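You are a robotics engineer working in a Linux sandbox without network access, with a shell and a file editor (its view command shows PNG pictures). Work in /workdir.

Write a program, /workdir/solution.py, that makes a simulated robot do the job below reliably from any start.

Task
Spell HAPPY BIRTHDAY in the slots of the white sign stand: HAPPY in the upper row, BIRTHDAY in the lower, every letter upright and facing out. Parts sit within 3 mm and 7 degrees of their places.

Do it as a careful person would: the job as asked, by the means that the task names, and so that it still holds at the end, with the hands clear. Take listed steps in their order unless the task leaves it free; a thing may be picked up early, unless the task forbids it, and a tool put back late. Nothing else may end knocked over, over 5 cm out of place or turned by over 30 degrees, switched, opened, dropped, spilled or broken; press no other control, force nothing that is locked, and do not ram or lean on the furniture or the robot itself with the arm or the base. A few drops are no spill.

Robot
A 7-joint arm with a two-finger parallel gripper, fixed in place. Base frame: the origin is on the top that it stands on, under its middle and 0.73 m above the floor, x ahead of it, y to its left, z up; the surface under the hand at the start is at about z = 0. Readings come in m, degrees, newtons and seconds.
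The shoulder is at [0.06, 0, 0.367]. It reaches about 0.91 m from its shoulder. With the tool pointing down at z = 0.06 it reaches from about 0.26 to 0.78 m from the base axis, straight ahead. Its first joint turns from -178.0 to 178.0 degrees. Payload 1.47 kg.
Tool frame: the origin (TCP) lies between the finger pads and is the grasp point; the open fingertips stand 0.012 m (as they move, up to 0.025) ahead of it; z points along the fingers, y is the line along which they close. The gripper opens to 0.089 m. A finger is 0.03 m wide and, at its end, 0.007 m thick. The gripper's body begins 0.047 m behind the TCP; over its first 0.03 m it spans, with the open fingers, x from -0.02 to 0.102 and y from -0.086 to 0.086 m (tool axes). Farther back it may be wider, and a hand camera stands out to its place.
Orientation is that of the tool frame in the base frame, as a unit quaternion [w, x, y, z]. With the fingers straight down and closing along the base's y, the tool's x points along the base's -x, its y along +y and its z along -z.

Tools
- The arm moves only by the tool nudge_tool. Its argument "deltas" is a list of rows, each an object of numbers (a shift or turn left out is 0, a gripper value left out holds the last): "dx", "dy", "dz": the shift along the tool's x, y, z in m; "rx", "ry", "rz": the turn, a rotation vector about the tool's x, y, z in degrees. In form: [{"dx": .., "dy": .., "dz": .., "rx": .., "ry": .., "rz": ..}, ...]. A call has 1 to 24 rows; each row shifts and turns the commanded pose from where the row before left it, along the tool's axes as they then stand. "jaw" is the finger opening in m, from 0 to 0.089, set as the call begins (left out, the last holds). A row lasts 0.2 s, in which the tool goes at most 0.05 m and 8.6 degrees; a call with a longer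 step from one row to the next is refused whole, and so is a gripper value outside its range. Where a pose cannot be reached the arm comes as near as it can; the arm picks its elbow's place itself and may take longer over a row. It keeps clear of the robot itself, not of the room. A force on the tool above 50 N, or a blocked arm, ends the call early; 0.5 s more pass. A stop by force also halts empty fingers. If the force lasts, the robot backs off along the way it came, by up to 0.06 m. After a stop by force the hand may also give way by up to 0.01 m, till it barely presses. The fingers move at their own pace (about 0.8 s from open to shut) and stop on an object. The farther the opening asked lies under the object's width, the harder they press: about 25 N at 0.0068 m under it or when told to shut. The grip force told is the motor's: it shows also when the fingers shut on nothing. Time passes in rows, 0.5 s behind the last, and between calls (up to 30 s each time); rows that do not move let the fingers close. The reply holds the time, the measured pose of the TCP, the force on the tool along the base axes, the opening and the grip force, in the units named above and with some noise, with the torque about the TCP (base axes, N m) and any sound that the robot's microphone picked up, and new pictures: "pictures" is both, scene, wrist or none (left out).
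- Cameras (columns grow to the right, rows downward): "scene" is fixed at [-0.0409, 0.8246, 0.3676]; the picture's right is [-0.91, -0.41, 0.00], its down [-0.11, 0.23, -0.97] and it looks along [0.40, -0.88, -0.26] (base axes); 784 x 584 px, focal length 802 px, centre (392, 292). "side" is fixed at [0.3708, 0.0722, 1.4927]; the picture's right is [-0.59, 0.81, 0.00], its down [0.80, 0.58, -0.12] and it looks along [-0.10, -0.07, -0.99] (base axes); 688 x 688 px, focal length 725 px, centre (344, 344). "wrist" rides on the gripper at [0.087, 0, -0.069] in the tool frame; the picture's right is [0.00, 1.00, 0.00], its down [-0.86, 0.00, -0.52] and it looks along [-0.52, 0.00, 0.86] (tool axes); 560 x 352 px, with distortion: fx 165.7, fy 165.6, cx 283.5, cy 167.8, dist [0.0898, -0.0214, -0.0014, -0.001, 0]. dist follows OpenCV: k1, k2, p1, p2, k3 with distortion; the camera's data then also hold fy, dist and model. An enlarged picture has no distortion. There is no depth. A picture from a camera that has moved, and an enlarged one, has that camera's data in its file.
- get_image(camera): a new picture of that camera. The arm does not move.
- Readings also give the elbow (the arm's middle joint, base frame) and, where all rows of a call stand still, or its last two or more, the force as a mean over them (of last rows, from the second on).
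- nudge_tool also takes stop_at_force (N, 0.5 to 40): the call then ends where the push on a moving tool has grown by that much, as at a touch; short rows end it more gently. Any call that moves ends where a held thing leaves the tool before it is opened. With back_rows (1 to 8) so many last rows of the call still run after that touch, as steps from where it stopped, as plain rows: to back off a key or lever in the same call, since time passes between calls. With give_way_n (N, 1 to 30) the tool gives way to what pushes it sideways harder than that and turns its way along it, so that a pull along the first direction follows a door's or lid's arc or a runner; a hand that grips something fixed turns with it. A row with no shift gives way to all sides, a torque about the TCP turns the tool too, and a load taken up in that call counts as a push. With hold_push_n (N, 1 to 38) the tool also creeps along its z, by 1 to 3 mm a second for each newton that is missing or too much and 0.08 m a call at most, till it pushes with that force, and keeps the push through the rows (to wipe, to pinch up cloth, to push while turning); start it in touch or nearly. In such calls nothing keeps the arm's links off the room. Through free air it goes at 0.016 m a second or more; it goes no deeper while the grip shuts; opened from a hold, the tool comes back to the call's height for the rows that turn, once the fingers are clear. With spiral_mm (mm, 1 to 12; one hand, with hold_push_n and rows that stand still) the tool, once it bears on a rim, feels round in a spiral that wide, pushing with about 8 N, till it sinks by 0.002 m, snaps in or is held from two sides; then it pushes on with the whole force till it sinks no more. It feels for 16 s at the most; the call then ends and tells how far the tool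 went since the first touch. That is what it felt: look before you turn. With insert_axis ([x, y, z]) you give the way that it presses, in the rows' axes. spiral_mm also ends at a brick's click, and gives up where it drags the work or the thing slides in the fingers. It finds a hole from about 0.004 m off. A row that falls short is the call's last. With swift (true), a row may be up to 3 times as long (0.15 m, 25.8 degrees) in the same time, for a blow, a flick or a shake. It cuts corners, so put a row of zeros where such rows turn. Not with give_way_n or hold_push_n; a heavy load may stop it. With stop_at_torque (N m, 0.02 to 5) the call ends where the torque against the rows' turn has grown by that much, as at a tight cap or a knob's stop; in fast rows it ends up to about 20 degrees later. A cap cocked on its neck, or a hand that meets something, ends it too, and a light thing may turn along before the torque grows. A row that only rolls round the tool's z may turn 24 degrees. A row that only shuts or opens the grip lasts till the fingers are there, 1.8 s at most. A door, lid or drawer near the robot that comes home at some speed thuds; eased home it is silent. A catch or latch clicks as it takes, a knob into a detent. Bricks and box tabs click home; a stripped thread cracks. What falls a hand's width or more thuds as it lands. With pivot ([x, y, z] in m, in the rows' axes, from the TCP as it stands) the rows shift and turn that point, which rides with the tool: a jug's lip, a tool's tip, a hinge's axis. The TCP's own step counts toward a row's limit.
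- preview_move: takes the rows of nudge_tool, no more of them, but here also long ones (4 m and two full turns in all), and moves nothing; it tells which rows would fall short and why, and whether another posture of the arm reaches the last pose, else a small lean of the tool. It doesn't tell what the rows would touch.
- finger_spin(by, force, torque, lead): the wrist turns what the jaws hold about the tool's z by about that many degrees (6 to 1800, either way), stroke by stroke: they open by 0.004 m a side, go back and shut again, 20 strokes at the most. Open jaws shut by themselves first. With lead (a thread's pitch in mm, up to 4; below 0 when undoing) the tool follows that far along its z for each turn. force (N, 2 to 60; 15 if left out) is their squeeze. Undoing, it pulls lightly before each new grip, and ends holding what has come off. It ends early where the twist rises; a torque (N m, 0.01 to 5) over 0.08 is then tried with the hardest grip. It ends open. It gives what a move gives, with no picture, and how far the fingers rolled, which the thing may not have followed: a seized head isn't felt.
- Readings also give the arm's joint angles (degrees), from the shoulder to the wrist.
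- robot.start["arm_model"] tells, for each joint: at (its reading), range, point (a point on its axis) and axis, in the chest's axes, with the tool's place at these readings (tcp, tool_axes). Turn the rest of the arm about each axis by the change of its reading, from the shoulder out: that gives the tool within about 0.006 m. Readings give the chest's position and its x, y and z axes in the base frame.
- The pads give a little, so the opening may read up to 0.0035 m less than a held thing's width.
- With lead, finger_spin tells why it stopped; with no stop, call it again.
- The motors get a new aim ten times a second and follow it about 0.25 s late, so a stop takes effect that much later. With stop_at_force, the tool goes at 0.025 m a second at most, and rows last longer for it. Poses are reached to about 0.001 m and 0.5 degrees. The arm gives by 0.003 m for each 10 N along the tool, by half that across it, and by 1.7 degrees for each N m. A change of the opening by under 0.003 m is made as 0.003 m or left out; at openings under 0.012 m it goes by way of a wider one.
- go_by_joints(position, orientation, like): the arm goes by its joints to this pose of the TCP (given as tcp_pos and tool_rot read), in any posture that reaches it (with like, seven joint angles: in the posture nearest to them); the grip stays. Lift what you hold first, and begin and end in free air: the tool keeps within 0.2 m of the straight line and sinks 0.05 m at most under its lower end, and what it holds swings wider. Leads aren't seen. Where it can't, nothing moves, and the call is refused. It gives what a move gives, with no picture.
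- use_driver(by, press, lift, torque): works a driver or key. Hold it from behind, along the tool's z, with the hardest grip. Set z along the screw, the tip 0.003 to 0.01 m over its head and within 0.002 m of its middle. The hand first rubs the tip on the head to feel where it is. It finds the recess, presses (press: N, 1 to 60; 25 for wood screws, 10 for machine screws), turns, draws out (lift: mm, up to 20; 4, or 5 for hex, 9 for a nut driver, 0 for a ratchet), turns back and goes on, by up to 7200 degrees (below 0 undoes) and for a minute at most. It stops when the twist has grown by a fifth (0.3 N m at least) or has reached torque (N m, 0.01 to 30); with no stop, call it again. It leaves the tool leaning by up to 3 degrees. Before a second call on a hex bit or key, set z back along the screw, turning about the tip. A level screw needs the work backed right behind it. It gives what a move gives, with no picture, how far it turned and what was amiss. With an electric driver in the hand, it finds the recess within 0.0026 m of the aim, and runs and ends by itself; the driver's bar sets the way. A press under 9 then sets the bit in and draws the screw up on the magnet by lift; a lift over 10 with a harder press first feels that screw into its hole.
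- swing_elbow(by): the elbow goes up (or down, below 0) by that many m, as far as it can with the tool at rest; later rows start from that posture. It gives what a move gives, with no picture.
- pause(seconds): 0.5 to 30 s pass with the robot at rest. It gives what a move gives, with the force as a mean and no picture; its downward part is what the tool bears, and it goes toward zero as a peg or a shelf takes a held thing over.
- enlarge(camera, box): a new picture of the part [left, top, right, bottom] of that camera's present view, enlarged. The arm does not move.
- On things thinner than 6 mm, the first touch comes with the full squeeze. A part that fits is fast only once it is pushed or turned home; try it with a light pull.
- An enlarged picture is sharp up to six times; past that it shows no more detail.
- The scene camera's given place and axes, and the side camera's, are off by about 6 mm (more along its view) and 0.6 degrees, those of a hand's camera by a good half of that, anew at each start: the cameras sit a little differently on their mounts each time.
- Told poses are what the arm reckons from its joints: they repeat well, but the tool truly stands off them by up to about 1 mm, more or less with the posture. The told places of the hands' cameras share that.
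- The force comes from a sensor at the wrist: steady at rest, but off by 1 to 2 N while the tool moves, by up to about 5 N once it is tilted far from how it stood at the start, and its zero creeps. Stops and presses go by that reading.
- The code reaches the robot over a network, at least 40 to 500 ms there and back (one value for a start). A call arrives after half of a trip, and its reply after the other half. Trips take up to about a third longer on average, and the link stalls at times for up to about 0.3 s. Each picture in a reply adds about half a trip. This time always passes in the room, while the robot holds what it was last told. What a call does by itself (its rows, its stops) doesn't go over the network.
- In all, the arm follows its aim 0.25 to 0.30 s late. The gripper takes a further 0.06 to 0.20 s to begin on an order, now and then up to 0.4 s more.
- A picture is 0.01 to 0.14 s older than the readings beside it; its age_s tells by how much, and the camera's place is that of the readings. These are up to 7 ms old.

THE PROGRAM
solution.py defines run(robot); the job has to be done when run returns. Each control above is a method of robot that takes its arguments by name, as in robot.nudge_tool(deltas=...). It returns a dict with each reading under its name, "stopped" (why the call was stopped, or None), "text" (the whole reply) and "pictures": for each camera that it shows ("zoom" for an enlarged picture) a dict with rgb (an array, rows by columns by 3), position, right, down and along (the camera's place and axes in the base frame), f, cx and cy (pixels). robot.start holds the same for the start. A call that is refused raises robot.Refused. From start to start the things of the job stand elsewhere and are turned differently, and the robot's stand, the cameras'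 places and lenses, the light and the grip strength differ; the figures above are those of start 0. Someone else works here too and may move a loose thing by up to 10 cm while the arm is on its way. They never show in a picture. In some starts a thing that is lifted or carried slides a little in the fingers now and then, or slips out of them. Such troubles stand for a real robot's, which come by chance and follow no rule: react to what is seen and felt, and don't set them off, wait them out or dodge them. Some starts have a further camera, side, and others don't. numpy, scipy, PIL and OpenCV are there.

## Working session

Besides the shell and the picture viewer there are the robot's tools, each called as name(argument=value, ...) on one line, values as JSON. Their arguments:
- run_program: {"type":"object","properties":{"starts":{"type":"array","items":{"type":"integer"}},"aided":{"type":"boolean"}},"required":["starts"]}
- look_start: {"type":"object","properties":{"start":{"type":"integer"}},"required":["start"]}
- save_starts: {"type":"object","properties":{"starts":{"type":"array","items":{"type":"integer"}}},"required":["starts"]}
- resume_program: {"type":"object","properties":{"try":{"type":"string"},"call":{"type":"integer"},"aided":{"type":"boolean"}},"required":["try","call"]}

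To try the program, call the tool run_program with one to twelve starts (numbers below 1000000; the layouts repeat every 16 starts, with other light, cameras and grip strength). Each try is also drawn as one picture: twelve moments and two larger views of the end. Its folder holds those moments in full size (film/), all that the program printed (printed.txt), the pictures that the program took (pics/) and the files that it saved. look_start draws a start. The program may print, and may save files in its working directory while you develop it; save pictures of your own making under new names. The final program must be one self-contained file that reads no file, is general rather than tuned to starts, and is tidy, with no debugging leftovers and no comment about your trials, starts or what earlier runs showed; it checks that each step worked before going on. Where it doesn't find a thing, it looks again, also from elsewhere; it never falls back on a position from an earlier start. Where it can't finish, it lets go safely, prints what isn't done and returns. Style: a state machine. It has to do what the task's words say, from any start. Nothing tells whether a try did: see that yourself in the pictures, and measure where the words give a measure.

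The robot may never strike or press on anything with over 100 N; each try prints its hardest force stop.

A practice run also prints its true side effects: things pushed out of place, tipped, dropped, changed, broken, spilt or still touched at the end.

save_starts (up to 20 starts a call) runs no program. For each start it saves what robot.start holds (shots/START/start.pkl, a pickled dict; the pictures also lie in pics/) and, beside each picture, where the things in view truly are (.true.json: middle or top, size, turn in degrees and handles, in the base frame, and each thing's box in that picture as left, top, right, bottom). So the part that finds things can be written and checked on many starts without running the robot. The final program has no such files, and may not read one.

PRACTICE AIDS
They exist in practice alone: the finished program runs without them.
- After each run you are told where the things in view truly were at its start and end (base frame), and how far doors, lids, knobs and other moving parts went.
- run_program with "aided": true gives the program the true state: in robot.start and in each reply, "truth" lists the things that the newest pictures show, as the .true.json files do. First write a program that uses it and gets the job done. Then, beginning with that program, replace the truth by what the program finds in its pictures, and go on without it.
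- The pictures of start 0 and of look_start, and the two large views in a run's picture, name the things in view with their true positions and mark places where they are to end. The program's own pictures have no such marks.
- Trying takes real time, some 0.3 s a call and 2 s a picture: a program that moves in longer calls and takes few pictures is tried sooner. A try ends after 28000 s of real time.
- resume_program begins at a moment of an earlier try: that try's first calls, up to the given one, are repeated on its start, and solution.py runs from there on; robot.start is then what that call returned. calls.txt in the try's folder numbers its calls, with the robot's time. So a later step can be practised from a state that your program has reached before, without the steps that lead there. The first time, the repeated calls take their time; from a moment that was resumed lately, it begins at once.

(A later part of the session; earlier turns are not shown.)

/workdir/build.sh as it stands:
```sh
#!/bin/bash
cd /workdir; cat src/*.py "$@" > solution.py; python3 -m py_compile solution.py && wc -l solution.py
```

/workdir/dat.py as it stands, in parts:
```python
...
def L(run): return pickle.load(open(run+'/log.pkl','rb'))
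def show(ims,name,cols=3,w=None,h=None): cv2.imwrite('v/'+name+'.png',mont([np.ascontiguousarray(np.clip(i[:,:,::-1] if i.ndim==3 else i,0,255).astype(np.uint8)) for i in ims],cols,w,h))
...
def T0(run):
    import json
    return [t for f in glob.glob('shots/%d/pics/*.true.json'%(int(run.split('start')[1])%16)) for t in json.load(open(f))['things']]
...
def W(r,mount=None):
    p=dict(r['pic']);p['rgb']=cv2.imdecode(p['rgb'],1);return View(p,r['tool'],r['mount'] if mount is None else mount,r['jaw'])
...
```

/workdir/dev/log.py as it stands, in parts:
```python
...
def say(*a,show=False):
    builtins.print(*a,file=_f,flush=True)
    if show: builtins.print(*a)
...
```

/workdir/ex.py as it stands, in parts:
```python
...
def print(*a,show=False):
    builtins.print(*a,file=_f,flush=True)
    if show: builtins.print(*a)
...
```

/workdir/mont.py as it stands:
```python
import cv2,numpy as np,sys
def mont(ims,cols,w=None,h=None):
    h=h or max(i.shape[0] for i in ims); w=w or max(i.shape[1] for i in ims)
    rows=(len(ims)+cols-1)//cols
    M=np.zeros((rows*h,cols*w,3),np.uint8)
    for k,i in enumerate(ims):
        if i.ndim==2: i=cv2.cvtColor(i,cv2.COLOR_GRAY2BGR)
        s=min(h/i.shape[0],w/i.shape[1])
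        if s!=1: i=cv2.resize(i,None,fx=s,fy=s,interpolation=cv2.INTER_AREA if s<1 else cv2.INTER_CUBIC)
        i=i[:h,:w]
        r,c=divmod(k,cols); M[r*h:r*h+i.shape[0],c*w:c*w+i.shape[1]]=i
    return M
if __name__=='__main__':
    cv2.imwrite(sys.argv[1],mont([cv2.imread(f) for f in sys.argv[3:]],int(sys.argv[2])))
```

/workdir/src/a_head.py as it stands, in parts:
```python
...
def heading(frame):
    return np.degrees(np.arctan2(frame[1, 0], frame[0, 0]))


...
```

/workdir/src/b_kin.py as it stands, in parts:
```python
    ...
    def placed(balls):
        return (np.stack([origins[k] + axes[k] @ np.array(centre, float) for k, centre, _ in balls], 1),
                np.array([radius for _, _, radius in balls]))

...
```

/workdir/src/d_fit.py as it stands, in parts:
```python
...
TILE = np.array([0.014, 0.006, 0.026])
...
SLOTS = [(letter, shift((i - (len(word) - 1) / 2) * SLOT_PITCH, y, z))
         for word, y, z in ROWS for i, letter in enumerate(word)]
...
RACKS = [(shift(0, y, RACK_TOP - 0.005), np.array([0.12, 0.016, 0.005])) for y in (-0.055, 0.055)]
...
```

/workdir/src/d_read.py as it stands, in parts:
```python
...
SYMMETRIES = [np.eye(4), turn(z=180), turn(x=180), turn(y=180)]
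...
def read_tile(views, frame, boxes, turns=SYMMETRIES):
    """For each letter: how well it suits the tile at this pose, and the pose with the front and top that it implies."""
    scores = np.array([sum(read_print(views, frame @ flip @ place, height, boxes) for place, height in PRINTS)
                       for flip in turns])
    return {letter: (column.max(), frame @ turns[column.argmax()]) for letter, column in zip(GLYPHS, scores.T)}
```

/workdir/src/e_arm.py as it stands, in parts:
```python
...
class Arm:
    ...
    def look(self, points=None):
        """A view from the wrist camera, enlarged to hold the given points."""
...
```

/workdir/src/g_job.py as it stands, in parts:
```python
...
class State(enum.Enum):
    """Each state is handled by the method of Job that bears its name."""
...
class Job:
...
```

```bash
cd /workdir && cat runs/021_start3/printed.txt | head -30; grep -n "PICK 8" -A8 runs/021_start3/log.txt | head -50; python3 - <<'E'
from dat import *
log=L('runs/021_start3')
r=log[21]
for t in r['tiles']: print(t['place'], t['last'][:3,3], round(heading(t['last'])), t['palette'])
for t in T0('runs/021_start3'): print(t['name'],t['centre'],t['yaw'])
show([W(log[i]).image for i in range(13,21)],'s3stock',4,480,300)
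E
```

```text
CARRY: test
CARRY: test
  !! 285 pick 4 Setback there is no room to grip the H [ 0.28 -0.14  0.16]
PICK: there is no room to grip the H
CARRY: test
  !! 374 pick 7 Setback there is no room to grip the Y [ 0.3  -0.26  0.16]
PICK: there is no room to grip the Y
  !! 374 pick 4 Setback there is no room to grip the H [ 0.3  -0.26  0.16]
PICK: there is no room to grip the H
  !! 374 pick 7 Setback there is no room to grip the Y [ 0.3  -0.26  0.16]
PICK: there is no room to grip the Y
CARRY: test
Not done: the H, letter 5 of BIRTHDAY, is not known to be in its slot.
Not done: the Y, letter 8 of BIRTHDAY, is not known to be in its slot.
end 777 1595.0 11 [9, 9, 1, 1]
160:374 t 793.2 PICK 8 [-71.   2.  23. 145.   3.  41.  16.]
161-    fit 124 letter 1 sup 0.98 moved [-0.1  1.3 -0.3  0.4  0.5  0.1] vs truth [-0.4  1.6 -0.9  0.1  0.8 -0.4] 0
162-380 t 835.6 CARRY 8 [ 36. -38. -11. 174.  -9.  44. -56.]
163-382 t 838.7 INSERT 8 [ -21.  -21.   -1.  166.   -1.   35. -112.]
164-    fit 125 letter 1 sup 1.00 moved [-1.  -0.3  0.  -0.  -0.5  0. ] vs truth [ 0.2  0.4 -0.4 -0.3 -0.5  0.2] 1
165-    fit 126 sign 1 sup 0.75 moved [-0.3 -0.  -0.5 -0.  -0.1 -0.1] vs truth [ 0.1  0.1 -0.5 -0.  -0.1  0.1] 0
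166-    386 nudge_tool None [0.3197, -0.1037, 0.1101] F [-0.5, -0.2, 0.2] T [0.03, -0.07, 0.0] 0.012
167-    387 nudge_tool None [0.3201, -0.1035, 0.1036] F [-0.3, 0.0, -0.2] T [0.0, -0.03, 0.0] 0.012
168-389 t 849.9 CHECK 8 [ -20.  -21.   -2.  166.   -1.   35. -113.]
4 [0.38 0.05 0.03] -90 [array([131.72,  36.39,  24.15], dtype=float32)]
2 [0.38 0.11 0.04] -90 [array([135.83,  66.79,  68.86], dtype=float32)]
7 [0.37 0.17 0.03] -91 [array([52.97, 87.61, 35.89], dtype=float32)]
10 [0.37 0.23 0.04] 89 [array([156.45, 113.14,  25.38], dtype=float32)]
8 [0.27 0.11 0.03] -90 [array([95.72, 61.55, 30.46], dtype=float32)]
1 [0.26 0.17 0.03] -90 [array([72.31, 43.64, 71.56], dtype=float32)]
3 [0.26 0.23 0.03] 89 [array([41.65, 91.09, 74.43], dtype=float32)]
6 [0.27 0.05 0.03] -90 [array([149.34,  68.88,  24.43], dtype=float32)]
0 [ 0.37 -0.57  0.03] -91 [array([46.73, 68.67, 90.19], dtype=float32)]
5 [ 0.37 -0.51  0.03] -90 [array([164.58, 131.89,  90.87], dtype=float32)]
11 [ 0.38 -0.45  0.03] -90 [array([162.24, 116.21,  27.6 ], dtype=float32)]
None [ 0.38 -0.39  0.03] 92 [array([34.3 , 27.92, 20.47], dtype=float32)]
9 [ 0.26 -0.57  0.03] -90 [array([151.69,  69.45,  23.04], dtype=float32)]
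None [ 0.27 -0.51  0.03] 90 [array([127.27,  31.69,  19.59], dtype=float32)]
None [ 0.27 -0.45  0.03] 90 [array([88.38, 76.93, 64.34], dtype=float32)]
12 [ 0.27 -0.39  0.03] -91 [array([50.43, 82.17, 33.76], dtype=float32)]
sign stand [0.291, -0.173, 0.033] -89.0
letter tile [0.265, -0.511, 0.035] -90.0
letter tile [0.265, 0.047, 0.035] -90.0
letter tile [0.375, 0.233, 0.035] 90.0
letter tile [0.375, -0.449, 0.035] -90.0
letter tile [0.265, -0.387, 0.035] -90.0
letter tile [0.375, -0.573, 0.035] -90.0
letter tile [0.265, 0.171, 0.035] -90.0
letter tile [0.375, 0.109, 0.035] -90.0
letter tile [0.265, 0.233, 0.035] 90.0
letter tile [0.375, 0.047, 0.035] -90.0
letter tile [0.375, -0.511, 0.035] -90.0
letter tile [0.265, -0.573, 0.035] -90.0
letter tile [0.375, 0.171, 0.035] -90.0
favour jar lid [0.565, -0.1, 0.081] 90.0
favour jar [0.565, -0.1, 0.043] 90.0
sign stand [0.291, -0.173, 0.033] -89.0
letter tile [0.265, -0.511, 0.035] -90.0
letter tile [0.265, 0.047, 0.035] -90.0
letter tile [0.375, 0.233, 0.035] 90.0
letter tile [0.375, -0.449, 0.035] -90.0
letter tile [0.265, -0.387, 0.035] -90.0
letter tile [0.375, -0.573, 0.035] -90.0
letter tile [0.265, 0.171, 0.035] -90.0
letter tile [0.375, 0.109, 0.035] -90.0
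letter tile [0.265, 0.233, 0.035] 90.0
letter tile [0.375, 0.047, 0.035] -90.0
letter tile [0.375, -0.511, 0.035] -90.0
letter tile [0.265, -0.573, 0.035] -90.0
letter tile [0.375, 0.171, 0.035] -90.0
favour jar lid [0.565, -0.1, 0.081] 90.0
favour jar [0.565, -0.1, 0.043] 90.0
sign stand [0.291, -0.173, 0.033] -89.0
letter tile [0.265, -0.511, 0.035] -90.0
letter tile [0.265, 0.047, 0.035] -90.0
letter tile [0.375, 0.233, 0.035] 90.0
letter tile [0.375, -0.449, 0.035] -90.0
letter tile [0.265, -0.387, 0.035] -90.0
letter tile [0.375, -0.573, 0.035] -90.0
letter tile [0.265, 0.171, 0.035] -90.0
letter tile [0.375, 0.109, 0.035] -90.0
letter tile [0.265, 0.233, 0.035] 90.0
letter tile [0.375, 0.047, 0.035] -90.0
letter tile [0.375, -0.511, 0.035] -90.0
letter tile [0.265, -0.573, 0.035] -90.0
letter tile [0.375, 0.171, 0.035] -90.0
favour jar lid [0.565, -0.1, 0.081] 90.0
favour jar [0.565, -0.1, 0.043] 90.0
```

View /workdir/runs/021_start3/film.png

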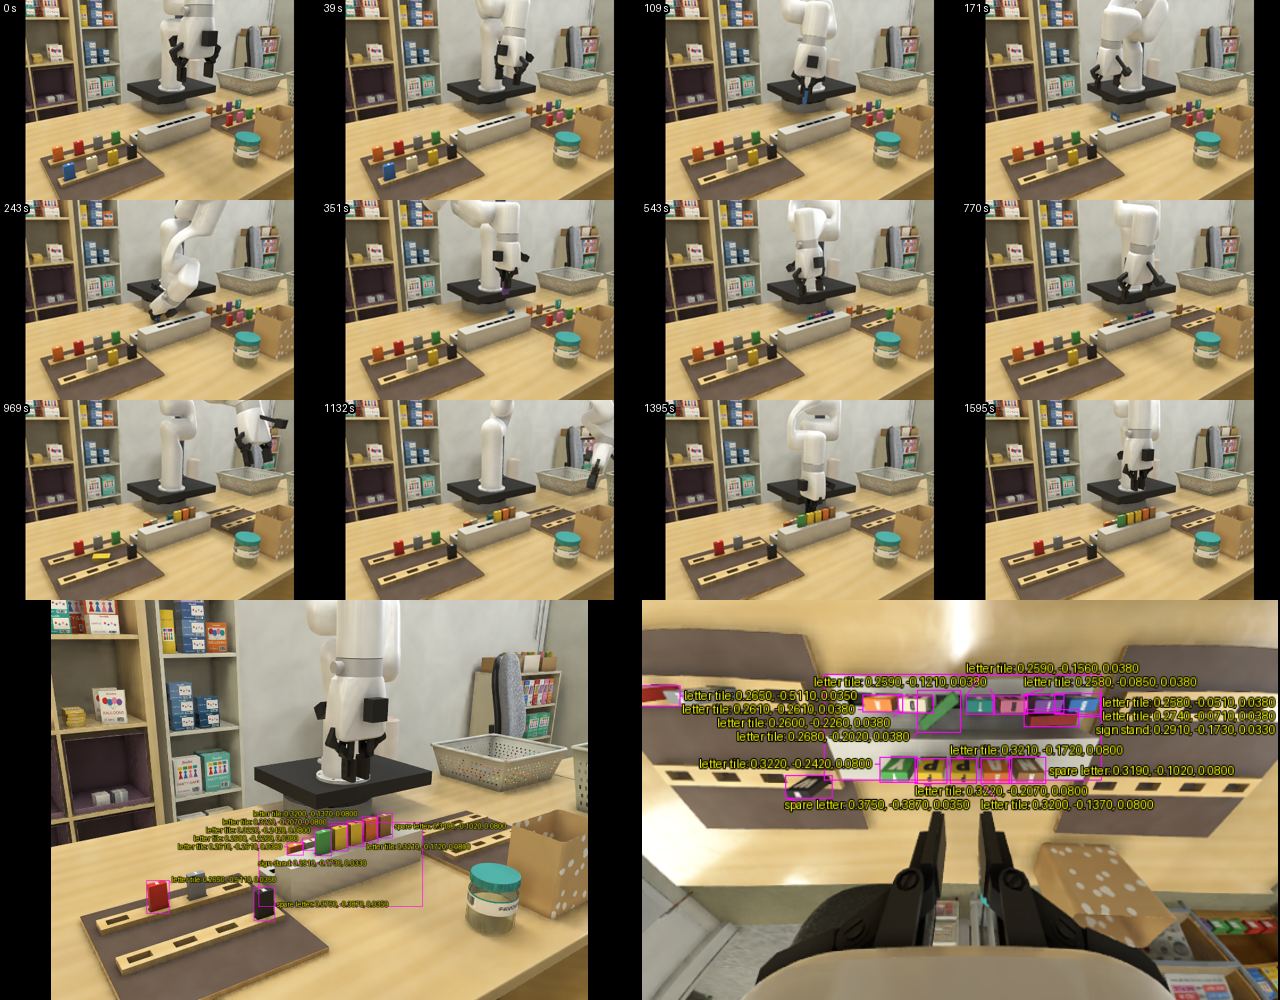

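View /workdir/v/s3stock.png

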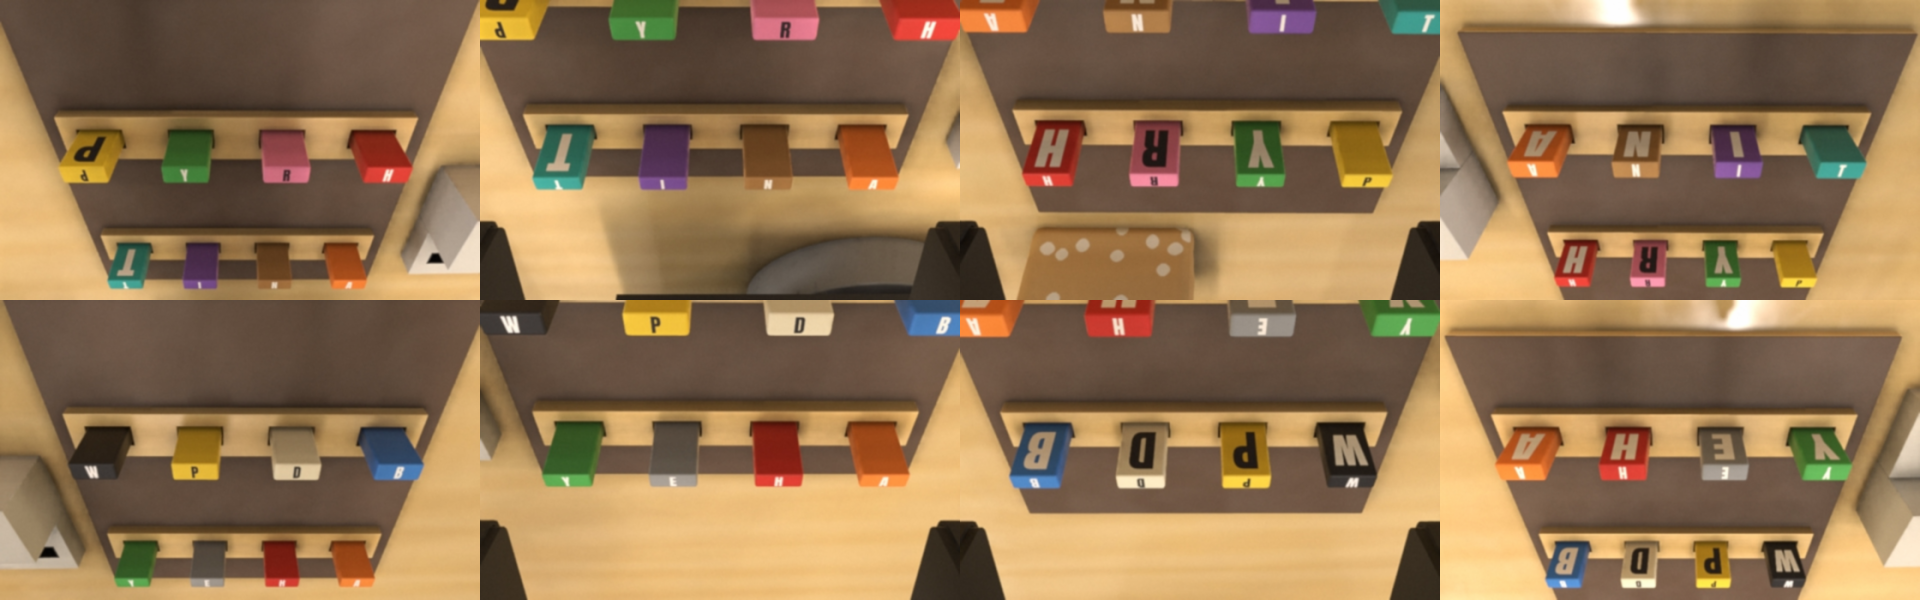

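```bash
cd /workdir && python3 - <<'E'
from dat import *
log=L('runs/021_start3')
r=log[21]
for k,t in enumerate(r['tiles']):
    vs=[W(log[i],r['mount']) for i in (range(13,17) if k<8 else range(17,21))]
    B=r['boards'][k//8]
    boxes=placed(B,RACKS)+[(o['last'],TILE+.003) for o in r['tiles'] if o is not t]
    rd=read_tile(vs,t['last'],boxes,SYMMETRIES[:2])
    top=sorted(rd.items(),key=lambda e:-e[1][0])[:4]
    print(t['place'],t['place'] is not None and SLOTS[t['place']][0],[(l,round(s,2)) for l,(s,_) in top])
show([W(log[124]).image],'s3pick',1)
E
```

```text
4 H [('H', np.float64(0.34)), ('R', np.float64(0.27)), ('N', np.float64(0.22)), ('U', np.float64(0.19))]
2 R [('R', np.float64(0.49)), ('H', np.float64(0.43)), ('B', np.float64(0.4)), ('G', np.float64(0.38))]
7 Y [('Y', np.float64(0.54)), ('V', np.float64(0.37)), ('T', np.float64(0.22)), ('X', np.float64(0.12))]
10 P [('P', np.float64(0.24)), ('F', np.float64(0.14)), ('R', np.float64(0.12)), ('B', np.float64(0.11))]
8 H [('H', np.float64(0.2)), ('N', np.float64(0.18)), ('U', np.float64(0.13)), ('R', np.float64(0.11))]
1 I [('I', np.float64(0.48)), ('L', np.float64(0.3)), ('T', np.float64(0.23)), ('F', np.float64(0.16))]
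3 T [('T', np.float64(0.2)), ('I', np.float64(-0.01)), ('Y', np.float64(-0.01)), ('F', np.float64(-0.08))]
6 A [('A', np.float64(0.11)), ('K', np.float64(0.05)), ('R', np.float64(0.04)), ('B', np.float64(0.03))]
0 B [('B', np.float64(0.56)), ('D', np.float64(0.52)), ('O', np.float64(0.49)), ('G', np.float64(0.49))]
5 D [('D', np.float64(0.52)), ('O', np.float64(0.51)), ('U', np.float64(0.46)), ('Q', np.float64(0.45))]
11 P [('P', np.float64(0.55)), ('F', np.float64(0.39)), ('R', np.float64(0.33)), ('B', np.float64(0.28))]
None False [('W', np.float64(0.24)), ('N', np.float64(-0.08)), ('R', np.float64(-0.15)), ('K', np.float64(-0.17))]
9 A [('A', np.float64(0.39)), ('R', np.float64(0.22)), ('O', np.float64(0.21)), ('D', np.float64(0.2))]
None False [('H', np.float64(0.47)), ('R', np.float64(0.41)), ('N', np.float64(0.39)), ('U', np.float64(0.37))]
None False [('E', np.float64(0.42)), ('F', np.float64(0.36)), ('L', np.float64(0.21)), ('P', np.float64(0.21))]
12 Y [('Y', np.float64(0.42)), ('V', np.float64(0.3)), ('T', np.float64(0.19)), ('X', np.float64(0.1))]
```

```bash
cd /workdir && ls runs; python3 - <<'E'
from dat import *
import collections
for run in sorted(glob.glob('runs/*')):
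    if os.path.exists(run+'/log.pkl'):
        try:
            log=L(run);print(run,len(log),dict(collections.Counter(r.get('tag') for r in log)), type(log[0]['pic']['rgb']),log[0]['pic']['rgb'].shape)
        except Exception as e: print(run,e)
E
```

```text
002_start4
003_start4
004_start4
005_start4
006_start4
007_start4
008_start4
009_start4
010_start4
011_start4
012_start4
013_start0
013_start1
013_start10
013_start2
013_start3
013_start5
013_start6
013_start7
014_start6
015_start13
015_start8
016_start8
017_start8
018_start8
019_start10
019_start15
019_start4
019_start8
020_start12
020_start14
020_start9
021_start11
021_start12
021_start3
021_start8
runs/003_start4 'pic'
runs/004_start4 'pic'
runs/005_start4 22 {'survey': 3, 'cal': 4, 'board': 8, 'boardall': 4, 'hover5': 1, 'pre5': 1, 'held5': 1} <class 'numpy.ndarray'> (350, 560, 3)
runs/009_start4 22 {'survey': 3, 'cal': 4, 'board': 8, 'boardall': 4, 'hover5': 1, 'pre5': 1, 'held5': 1} <class 'numpy.ndarray'> (350, 560, 3)
runs/012_start4 111 {'survey': 3, 'cal': 4, 'board': 8, 'boardall': 4, 'hover5': 1, 'pre5': 1, 'held5': 1, 'arrive5': 1, 'over5': 1, 'low5': 1, 'placed5': 1, 'hover6': 1, 'pre6': 1, 'held6': 1, 'arrive6': 1, 'over6': 1, 'low6': 1, 'placed6': 1, 'hover7': 1, 'pre7': 1, 'held7': 1, 'arrive7': 1, 'over7': 1, 'low7': 1, 'placed7': 1, 'hover8': 1, 'pre8': 1, 'held8': 1, 'arrive8': 1, 'over8': 1, 'low8': 1, 'placed8': 1, 'hover9': 1, 'pre9': 1, 'held9': 1, 'arrive9': 1, 'over9': 1, 'low9': 1, 'placed9': 1, 'hover10': 1, 'pre10': 1, 'held10': 1, 'arrive10': 1, 'over10': 1, 'low10': 1, 'placed10': 1, 'hover11': 1, 'pre11': 1, 'held11': 1, 'arrive11': 1, 'over11': 1, 'low11': 1, 'placed11': 1, 'hover12': 1, 'pre12': 1, 'held12': 1, 'arrive12': 1, 'over12': 1, 'low12': 1, 'placed12': 1, 'hover0': 1, 'pre0':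 1, 'held0': 1, 'arrive0': 1, 'over0': 1, 'low0': 1, 'placed0': 1, 'hover1': 1, 'pre1': 1, 'held1': 1, 'arrive1': 1, 'over1': 1, 'low1': 1, 'placed1': 1, 'hover2': 1, 'pre2': 1, 'held2': 1, 'arrive2': 1, 'over2': 1, 'low2': 1, 'placed2': 1, 'hover3': 1, 'pre3': 1, 'held3': 1, 'arrive3': 1, 'over3': 1, 'low3': 1, 'placed3': 1, 'hover4': 1, 'pre4': 1, 'held4': 1, 'arrive4': 1, 'over4': 1, 'low4': 1, 'placed4': 1, 'end': 1} <class 'numpy.ndarray'> (350, 560, 3)
runs/013_start0 120 {'survey': 3, 'cal': 4, 'board': 8, 'boardall': 4, 'fallen5': 6, 'hover5': 1, 'pre5': 1, 'held5': 1, 'arrive5': 1, 'over5': 1, 'low5': 1, 'placed5': 1, 'fallen6': 3, 'hover6': 1, 'pre6': 1, 'held6': 1, 'arrive6': 1, 'over6': 1, 'low6': 1, 'placed6': 1, 'hover7': 1, 'pre7': 1, 'held7': 1, 'arrive7': 1, 'over7': 1, 'low7': 1, 'placed7': 1, 'hover8': 1, 'pre8': 1, 'held8': 1, 'arrive8': 1, 'over8': 1, 'low8': 1, 'placed8': 1, 'hover9': 1, 'pre9': 1, 'held9': 1, 'arrive9': 1, 'over9': 1, 'low9': 1, 'placed9': 1, 'hover10': 1, 'pre10': 1, 'held10': 1, 'arrive10': 1, 'over10': 1, 'low10': 1, 'placed10': 1, 'hover11': 1, 'pre11': 1, 'held11': 1, 'arrive11': 1, 'over11': 1, 'low11': 1, 'placed11': 1, 'hover12': 1, 'pre12': 1, 'held12': 1, 'arrive12': 1, 'over12': 1, 'low12': 1, 'placed12': 1, 'hover0': 1, 'pre0': 1, 'held0': 1, 'arrive0': 1, 'over0': 1, 'low0': 1, 'placed0': 1, 'hover1': 1, 'pre1': 1, 'held1': 1, 'arrive1': 1, 'over1': 1, 'low1': 1, 'placed1': 1, 'hover2': 1, 'pre2': 1, 'held2': 1, 'arrive2': 1, 'over2': 1, 'low2': 1, 'placed2': 1, 'hover3': 1, 'pre3': 1, 'held3': 1, 'arrive3': 1, 'over3': 1, 'low3': 1, 'placed3': 1, 'hover4': 1, 'pre4': 1, 'held4': 1, 'arrive4': 1, 'over4': 1, 'low4': 1, 'placed4': 1, 'end': 1} <class 'numpy.ndarray'> (350, 560, 3)
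runs/013_start1 123 {'survey': 3, 'cal': 4, 'board': 8, 'boardall': 4, 'fallen5': 3, 'hover5': 1, 'pre5': 1, 'held5': 1, 'arrive5': 1, 'over5': 1, 'low5': 1, 'placed5': 1, 'fallen6': 3, 'hover6': 1, 'pre6': 1, 'held6': 1, 'arrive6': 1, 'over6': 1, 'low6': 1, 'placed6': 1, 'hover7': 1, 'pre7': 1, 'held7': 1, 'arrive7': 1, 'over7': 1, 'low7': 1, 'placed7': 1, 'hover8': 1, 'pre8': 1, 'held8': 1, 'arrive8': 1, 'over8': 1, 'low8': 1, 'placed8': 1, 'hover9': 1, 'pre9': 1, 'held9': 1, 'arrive9': 1, 'over9': 1, 'low9': 1, 'placed9': 1, 'hover10': 1, 'pre10': 1, 'held10': 1, 'arrive10': 1, 'over10': 1, 'low10': 1, 'placed10': 1, 'hover11': 1, 'pre11': 1, 'held11': 1, 'arrive11': 1, 'over11': 1, 'low11': 1, 'placed11': 1, 'hover12': 1, 'pre12': 1, 'held12': 1, 'arrive12': 1, 'over12': 1, 'low12': 1, 'placed12': 1, 'hover0': 1, 'pre0': 1, 'held0': 1, 'arrive0': 1, 'over0': 1, 'low0': 1, 'placed0': 1, 'fallen1': 3, 'hover1': 1, 'pre1': 1, 'held1': 1, 'arrive1': 1, 'over1': 1, 'low1': 1, 'placed1': 1, 'hover2': 1, 'pre2': 1, 'held2': 1, 'arrive2': 1, 'over2': 1, 'low2': 1, 'placed2': 1, 'fallen3': 3, 'hover3': 1, 'pre3': 1, 'held3': 1, 'arrive3': 1, 'over3': 1, 'low3': 1, 'placed3': 1, 'hover4': 1, 'pre4': 1, 'held4': 1, 'arrive4': 1, 'over4': 1, 'low4': 1, 'placed4': 1, 'end': 1} <class 'numpy.ndarray'> (350, 560, 3)
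runs/013_start10 113 {'survey': 3, 'cal': 4, 'board': 6, 'boardall': 3, 'fallen5': 2, 'hover6': 1, 'pre6': 1, 'held6': 1, 'arrive6': 1, 'over6': 1, 'low6': 1, 'placed6': 1, 'fallen7': 3, 'hover7': 1, 'pre7': 1, 'held7': 1, 'arrive7': 1, 'over7': 1, 'low7': 1, 'placed7': 1, 'hover8': 1, 'pre8': 1, 'held8': 1, 'arrive8': 1, 'over8': 1, 'low8': 1, 'placed8': 1, 'hover9': 1, 'pre9': 1, 'held9': 1, 'arrive9': 1, 'over9': 1, 'low9': 1, 'placed9': 1, 'hover10': 1, 'pre10': 1, 'held10': 1, 'arrive10': 1, 'over10': 1, 'low10': 1, 'placed10': 1, 'hover11': 1, 'pre11': 1, 'held11': 1, 'arrive11': 1, 'over11': 1, 'low11': 1, 'placed11': 1, 'hover12': 1, 'pre12': 1, 'held12': 1, 'arrive12': 1, 'over12': 1, 'low12': 1, 'placed12': 1, 'hover0': 1, 'pre0': 1, 'held0': 1, 'arrive0': 1, 'lost': 1, 'fallen0': 3, 'hover1': 1, 'pre1': 1, 'held1': 1, 'arrive1': 1, 'over1': 1, 'low1': 1, 'placed1': 1, 'fallen2': 6, 'hover2': 1, 'pre2': 1, 'held2': 1, 'arrive2': 1, 'over2': 1, 'low2': 1, 'placed2': 1, 'hover3': 1, 'pre3': 1, 'held3': 1, 'arrive3': 1, 'over3': 1, 'low3': 1, 'placed3': 1, 'hover4': 1, 'pre4': 1, 'held4': 1, 'arrive4': 1, 'over4': 1, 'low4': 1, 'placed4': 1, 'end': 1} <class 'numpy.ndarray'> (350, 560, 3)
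runs/013_start2 147 {'survey': 3, 'cal': 4, 'board': 8, 'boardall': 4, 'fallen5': 3, 'hover5': 1, 'pre5': 1, 'held5': 1, 'arrive5': 1, 'over5': 1, 'low5': 1, 'placed5': 1, 'fallen6': 6, 'hover6': 1, 'pre6': 1, 'held6': 1, 'arrive6': 1, 'over6': 1, 'low6': 1, 'placed6': 1, 'fallen7': 6, 'hover7': 1, 'pre7': 1, 'held7': 1, 'arrive7': 1, 'over7': 1, 'low7': 1, 'placed7': 1, 'fallen8': 3, 'hover8': 1, 'pre8': 1, 'held8': 1, 'arrive8': 1, 'over8': 1, 'low8': 1, 'placed8': 1, 'fallen9': 3, 'hover9': 1, 'pre9': 1, 'held9': 1, 'arrive9': 1, 'over9': 1, 'low9': 1, 'placed9': 1, 'fallen10': 3, 'hover10': 1, 'pre10': 1, 'held10': 1, 'arrive10': 1, 'over10': 1, 'low10': 1, 'placed10': 1, 'fallen11': 3, 'hover11': 1, 'pre11': 1, 'held11': 1, 'arrive11': 1, 'over11': 1, 'low11': 1, 'placed11': 1, 'hover12': 1, 'pre12': 1, 'held12': 1, 'arrive12': 1, 'over12': 1, 'low12': 1, 'placed12': 1, 'fallen0': 6, 'hover0': 1, 'pre0': 1, 'held0': 1, 'arrive0': 1, 'over0': 1, 'low0': 1, 'placed0': 1, 'fallen1': 3, 'hover1': 1, 'pre1': 1, 'held1': 1, 'arrive1': 1, 'over1': 1, 'low1': 1, 'placed1': 1, 'hover2': 1, 'pre2': 1, 'held2': 1, 'arrive2': 1, 'over2': 1, 'low2': 1, 'placed2': 1, 'hover3': 1, 'pre3': 1, 'held3': 1, 'arrive3': 1, 'over3': 1, 'low3': 1, 'placed3': 1, 'hover4': 1, 'pre4': 1, 'held4': 1, 'arrive4': 1, 'over4': 1, 'low4': 1, 'placed4': 1, 'end': 1} <class 'numpy.ndarray'> (350, 560, 3)
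runs/013_start3 126 {'survey': 3, 'cal': 4, 'board': 8, 'boardall': 4, 'fallen5': 6, 'hover5': 1, 'pre5': 1, 'held5': 1, 'arrive5': 1, 'over5': 1, 'low5': 1, 'placed5': 1, 'fallen6': 6, 'hover6': 1, 'pre6': 1, 'held6': 1, 'arrive6': 1, 'over6': 1, 'low6': 1, 'placed6': 1, 'hover7': 1, 'pre7': 1, 'held7': 1, 'arrive7': 1, 'over7': 1, 'low7': 1, 'placed7': 1, 'hover8': 1, 'pre8': 1, 'held8': 1, 'arrive8': 1, 'over8': 1, 'low8': 1, 'placed8': 1, 'hover9': 1, 'pre9': 1, 'held9': 1, 'arrive9': 1, 'over9': 1, 'low9': 1, 'placed9': 1, 'fallen10': 3, 'hover10': 1, 'pre10': 1, 'held10': 1, 'arrive10': 1, 'over10': 1, 'low10': 1, 'placed10': 1, 'hover11': 1, 'pre11': 1, 'held11': 1, 'arrive11': 1, 'over11': 1, 'low11': 1, 'placed11': 1, 'hover12': 1, 'pre12': 1, 'held12': 1, 'arrive12': 1, 'over12': 1, 'low12': 1, 'placed12': 1, 'hover0': 1, 'pre0': 1, 'held0': 1, 'arrive0': 1, 'over0': 1, 'low0': 1, 'placed0': 1, 'hover1': 1, 'pre1': 1, 'held1': 1, 'arrive1': 1, 'over1': 1, 'low1': 1, 'placed1': 1, 'hover2': 1, 'pre2': 1, 'held2': 1, 'arrive2': 1, 'over2': 1, 'low2': 1, 'placed2': 1, 'hover3': 1, 'pre3': 1, 'held3': 1, 'arrive3': 1, 'over3': 1, 'low3': 1, 'placed3': 1, 'hover4': 1, 'pre4': 1, 'held4': 1, 'arrive4': 1, 'over4': 1, 'low4': 1, 'placed4': 1, 'end': 1} <class 'numpy.ndarray'> (350, 560, 3)
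runs/013_start5 123 {'survey': 3, 'cal': 4, 'board': 8, 'boardall': 4, 'fallen5': 3, 'hover5': 1, 'pre5': 1, 'held5': 1, 'arrive5': 1, 'over5': 1, 'low5': 1, 'placed5': 1, 'fallen6': 6, 'hover6': 1, 'pre6': 1, 'held6': 1, 'arrive6': 1, 'over6': 1, 'low6': 1, 'placed6': 1, 'hover7': 1, 'pre7': 1, 'held7': 1, 'arrive7': 1, 'over7': 1, 'low7': 1, 'placed7': 1, 'fallen8': 3, 'hover8': 1, 'pre8': 1, 'held8': 1, 'arrive8': 1, 'over8': 1, 'low8': 1, 'placed8': 1, 'hover9': 1, 'pre9': 1, 'held9': 1, 'arrive9': 1, 'over9': 1, 'low9': 1, 'placed9': 1, 'hover10': 1, 'pre10': 1, 'held10': 1, 'arrive10': 1, 'over10': 1, 'low10': 1, 'placed10': 1, 'hover11': 1, 'pre11': 1, 'held11': 1, 'arrive11': 1, 'over11': 1, 'low11': 1, 'placed11': 1, 'hover12': 1, 'pre12': 1, 'held12': 1, 'arrive12': 1, 'over12': 1, 'low12': 1, 'placed12': 1, 'hover0': 1, 'pre0': 1, 'held0': 1, 'arrive0': 1, 'over0': 1, 'low0': 1, 'placed0': 1, 'hover1': 1, 'pre1': 1, 'held1': 1, 'arrive1': 1, 'over1': 1, 'low1': 1, 'placed1': 1, 'hover2': 1, 'pre2': 1, 'held2': 1, 'arrive2': 1, 'over2': 1, 'low2': 1, 'placed2': 1, 'hover3': 1, 'pre3': 1, 'held3': 1, 'arrive3': 1, 'over3': 1, 'low3': 1, 'placed3': 1, 'hover4': 1, 'pre4': 1, 'held4': 1, 'arrive4': 1, 'over4': 1, 'low4': 1, 'placed4': 1, 'end': 1} <class 'numpy.ndarray'> (350, 560, 3)
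runs/013_start6 120 {'survey': 3, 'cal': 4, 'board': 8, 'boardall': 4, 'fallen5': 6, 'hover5': 1, 'pre5': 1, 'held5': 1, 'arrive5': 1, 'over5': 1, 'low5': 1, 'placed5': 1, 'hover6': 1, 'pre6': 1, 'held6': 1, 'arrive6': 1, 'over6': 1, 'low6': 1, 'placed6': 1, 'hover7': 1, 'pre7': 1, 'held7': 1, 'arrive7': 1, 'over7': 1, 'low7': 1, 'placed7': 1, 'hover8': 1, 'pre8': 1, 'held8': 1, 'arrive8': 1, 'over8': 1, 'low8': 1, 'placed8': 1, 'hover9': 1, 'pre9': 1, 'held9': 1, 'arrive9': 1, 'over9': 1, 'low9': 1, 'placed9': 1, 'hover10': 1, 'pre10': 1, 'held10': 1, 'arrive10': 1, 'over10': 1, 'low10': 1, 'placed10': 1, 'fallen11': 3, 'hover11': 1, 'pre11': 1, 'held11': 1, 'arrive11': 1, 'over11': 1, 'low11': 1, 'placed11': 1, 'hover12': 1, 'pre12': 1, 'held12': 1, 'arrive12': 1, 'over12': 1, 'low12': 1, 'placed12': 1, 'hover0': 1, 'pre0': 1, 'held0': 1, 'arrive0': 1, 'over0': 1, 'low0': 1, 'placed0': 1, 'hover1': 1, 'pre1': 1, 'held1': 1, 'arrive1': 1, 'over1': 1, 'low1': 1, 'placed1': 1, 'hover2': 1, 'pre2': 1, 'held2': 1, 'arrive2': 1, 'over2': 1, 'low2': 1, 'placed2': 1, 'hover3': 1, 'pre3': 1, 'held3': 1, 'arrive3': 1, 'over3': 1, 'low3': 1, 'placed3': 1, 'hover4': 1, 'pre4': 1, 'held4': 1, 'arrive4': 1, 'over4': 1, 'low4': 1, 'placed4': 1, 'end': 1} <class 'numpy.ndarray'> (350, 560, 3)
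runs/013_start7 134 {'survey': 3, 'cal': 4, 'board': 8, 'boardall': 4, 'fallen5': 6, 'hover5': 1, 'pre5': 1, 'held5': 1, 'arrive5': 1, 'over5': 1, 'low5': 1, 'placed5': 1, 'fallen6': 3, 'hover6': 1, 'pre6': 1, 'held6': 1, 'arrive6': 1, 'over6': 1, 'low6': 1, 'placed6': 1, 'hover7': 1, 'pre7': 1, 'held7': 1, 'arrive7': 1, 'over7': 1, 'low7': 1, 'placed7': 1, 'hover8': 1, 'pre8': 1, 'held8': 1, 'arrive8': 1, 'over8': 1, 'low8': 1, 'placed8': 1, 'fallen9': 3, 'hover9': 1, 'pre9': 1, 'held9': 1, 'arrive9': 1, 'over9': 1, 'low9': 1, 'placed9': 1, 'hover10': 1, 'pre10': 1, 'held10': 1, 'arrive10': 1, 'lost': 2, 'fallen10': 3, 'hover11': 1, 'pre11': 1, 'held11': 1, 'arrive11': 1, 'over11': 1, 'low11': 1, 'placed11': 1, 'fallen12': 3, 'hover12': 1, 'pre12': 1, 'held12': 1, 'arrive12': 1, 'over12': 1, 'low12': 1, 'placed12': 1, 'fallen0': 6, 'hover0': 1, 'pre0': 1, 'held0': 1, 'arrive0': 1, 'fallen1': 3, 'hover1': 1, 'pre1': 1, 'held1': 1, 'arrive1': 1, 'over1': 1, 'low1': 1, 'placed1': 1, 'hover2': 1, 'pre2': 1, 'held2': 1, 'arrive2': 1, 'over2': 1, 'low2': 1, 'placed2': 1, 'hover3': 1, 'pre3': 1, 'held3': 1, 'arrive3': 1, 'over3': 1, 'low3': 1, 'placed3': 1, 'hover4': 1, 'pre4': 1, 'held4': 1, 'arrive4': 1, 'over4': 1, 'low4': 1, 'placed4': 1, 'end': 1} <class 'numpy.ndarray'> (350, 560, 3)
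runs/015_start13 119 {'survey': 17, 'take_stock': 16, 'pick': 13, 'insert': 56, 'check': 12, 'search': 4, 'inspect': 1} <class 'numpy.ndarray'> (116857,)
runs/015_start8 106 {'survey': 25, 'take_stock': 24, 'pick': 7, 'insert': 44, 'check': 6} <class 'numpy.ndarray'> (106390,)
runs/019_start10 112 {'survey': 8, 'take_stock': 6, 'pick': 13, 'insert': 70, 'check': 13, 'inspect': 2} <class 'numpy.ndarray'> (95953,)
runs/019_start15 79 {'survey': 8, 'take_stock': 8, 'pick': 13, 'insert': 32, 'check': 12, 'search': 4, 'inspect': 2} <class 'numpy.ndarray'> (94964,)
runs/019_start4 61 {'survey': 8, 'take_stock': 8, 'pick': 4, 'insert': 38, 'check': 3} <class 'numpy.ndarray'> (112232,)
runs/019_start8 40 {'survey': 8, 'take_stock': 8, 'pick': 6, 'insert': 12, 'check': 6} <class 'numpy.ndarray'> (106664,)
runs/020_start12 123 {'survey': 8, 'take_stock': 8, 'pick': 12, 'overview': 48, 'close': 47} <class 'numpy.ndarray'> (84226,)
runs/020_start14 117 {'survey': 17, 'take_stock': 16, 'pick': 12, 'overview': 36, 'close': 36} <class 'numpy.ndarray'> (104834,)
runs/020_start9 133 {'survey': 8, 'take_stock': 8, 'pick': 13, 'overview': 52, 'close': 52} <class 'numpy.ndarray'> (102733,)
runs/021_start11 218 {'survey': 13, 'take_stock': 8, 'pick': 23, 'insert': 36, 'check': 13, 'search': 52, 'examine': 57, 'put_down': 12, 'inspect': 4} <class 'numpy.ndarray'> (118318,)
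runs/021_start12 281 {'survey': 13, 'take_stock': 8, 'pick': 29, 'search': 52, 'examine': 102, 'put_down': 12, 'insert': 48, 'check': 13, 'inspect': 4} <class 'numpy.ndarray'> (84070,)
runs/021_start3 259 {'survey': 13, 'take_stock': 8, 'pick': 21, 'search': 52, 'examine': 64, 'put_down': 8, 'insert': 72, 'check': 13, 'inspect': 8} <class 'numpy.ndarray'> (88280,)
runs/021_start8 287 {'survey': 13, 'take_stock': 8, 'pick': 30, 'search': 65, 'examine': 102, 'put_down': 16, 'insert': 36, 'check': 13, 'inspect': 4} <class 'numpy.ndarray'> (106664,)
```

```bash
cd /workdir && cat > dev/stock.py <<'E'

def _choose(s):
    s.arm.look()
    say('stock',''.join(SLOTS[t.place][0] if t.place is not None else '-' for t in s.tiles),s.rounds[State.SURVEY],show=True)
    return State.DONE
Job.choose=_choose
E
./build.sh dev/log.py dev/stock.py
```

```text
1728 solution.py
```

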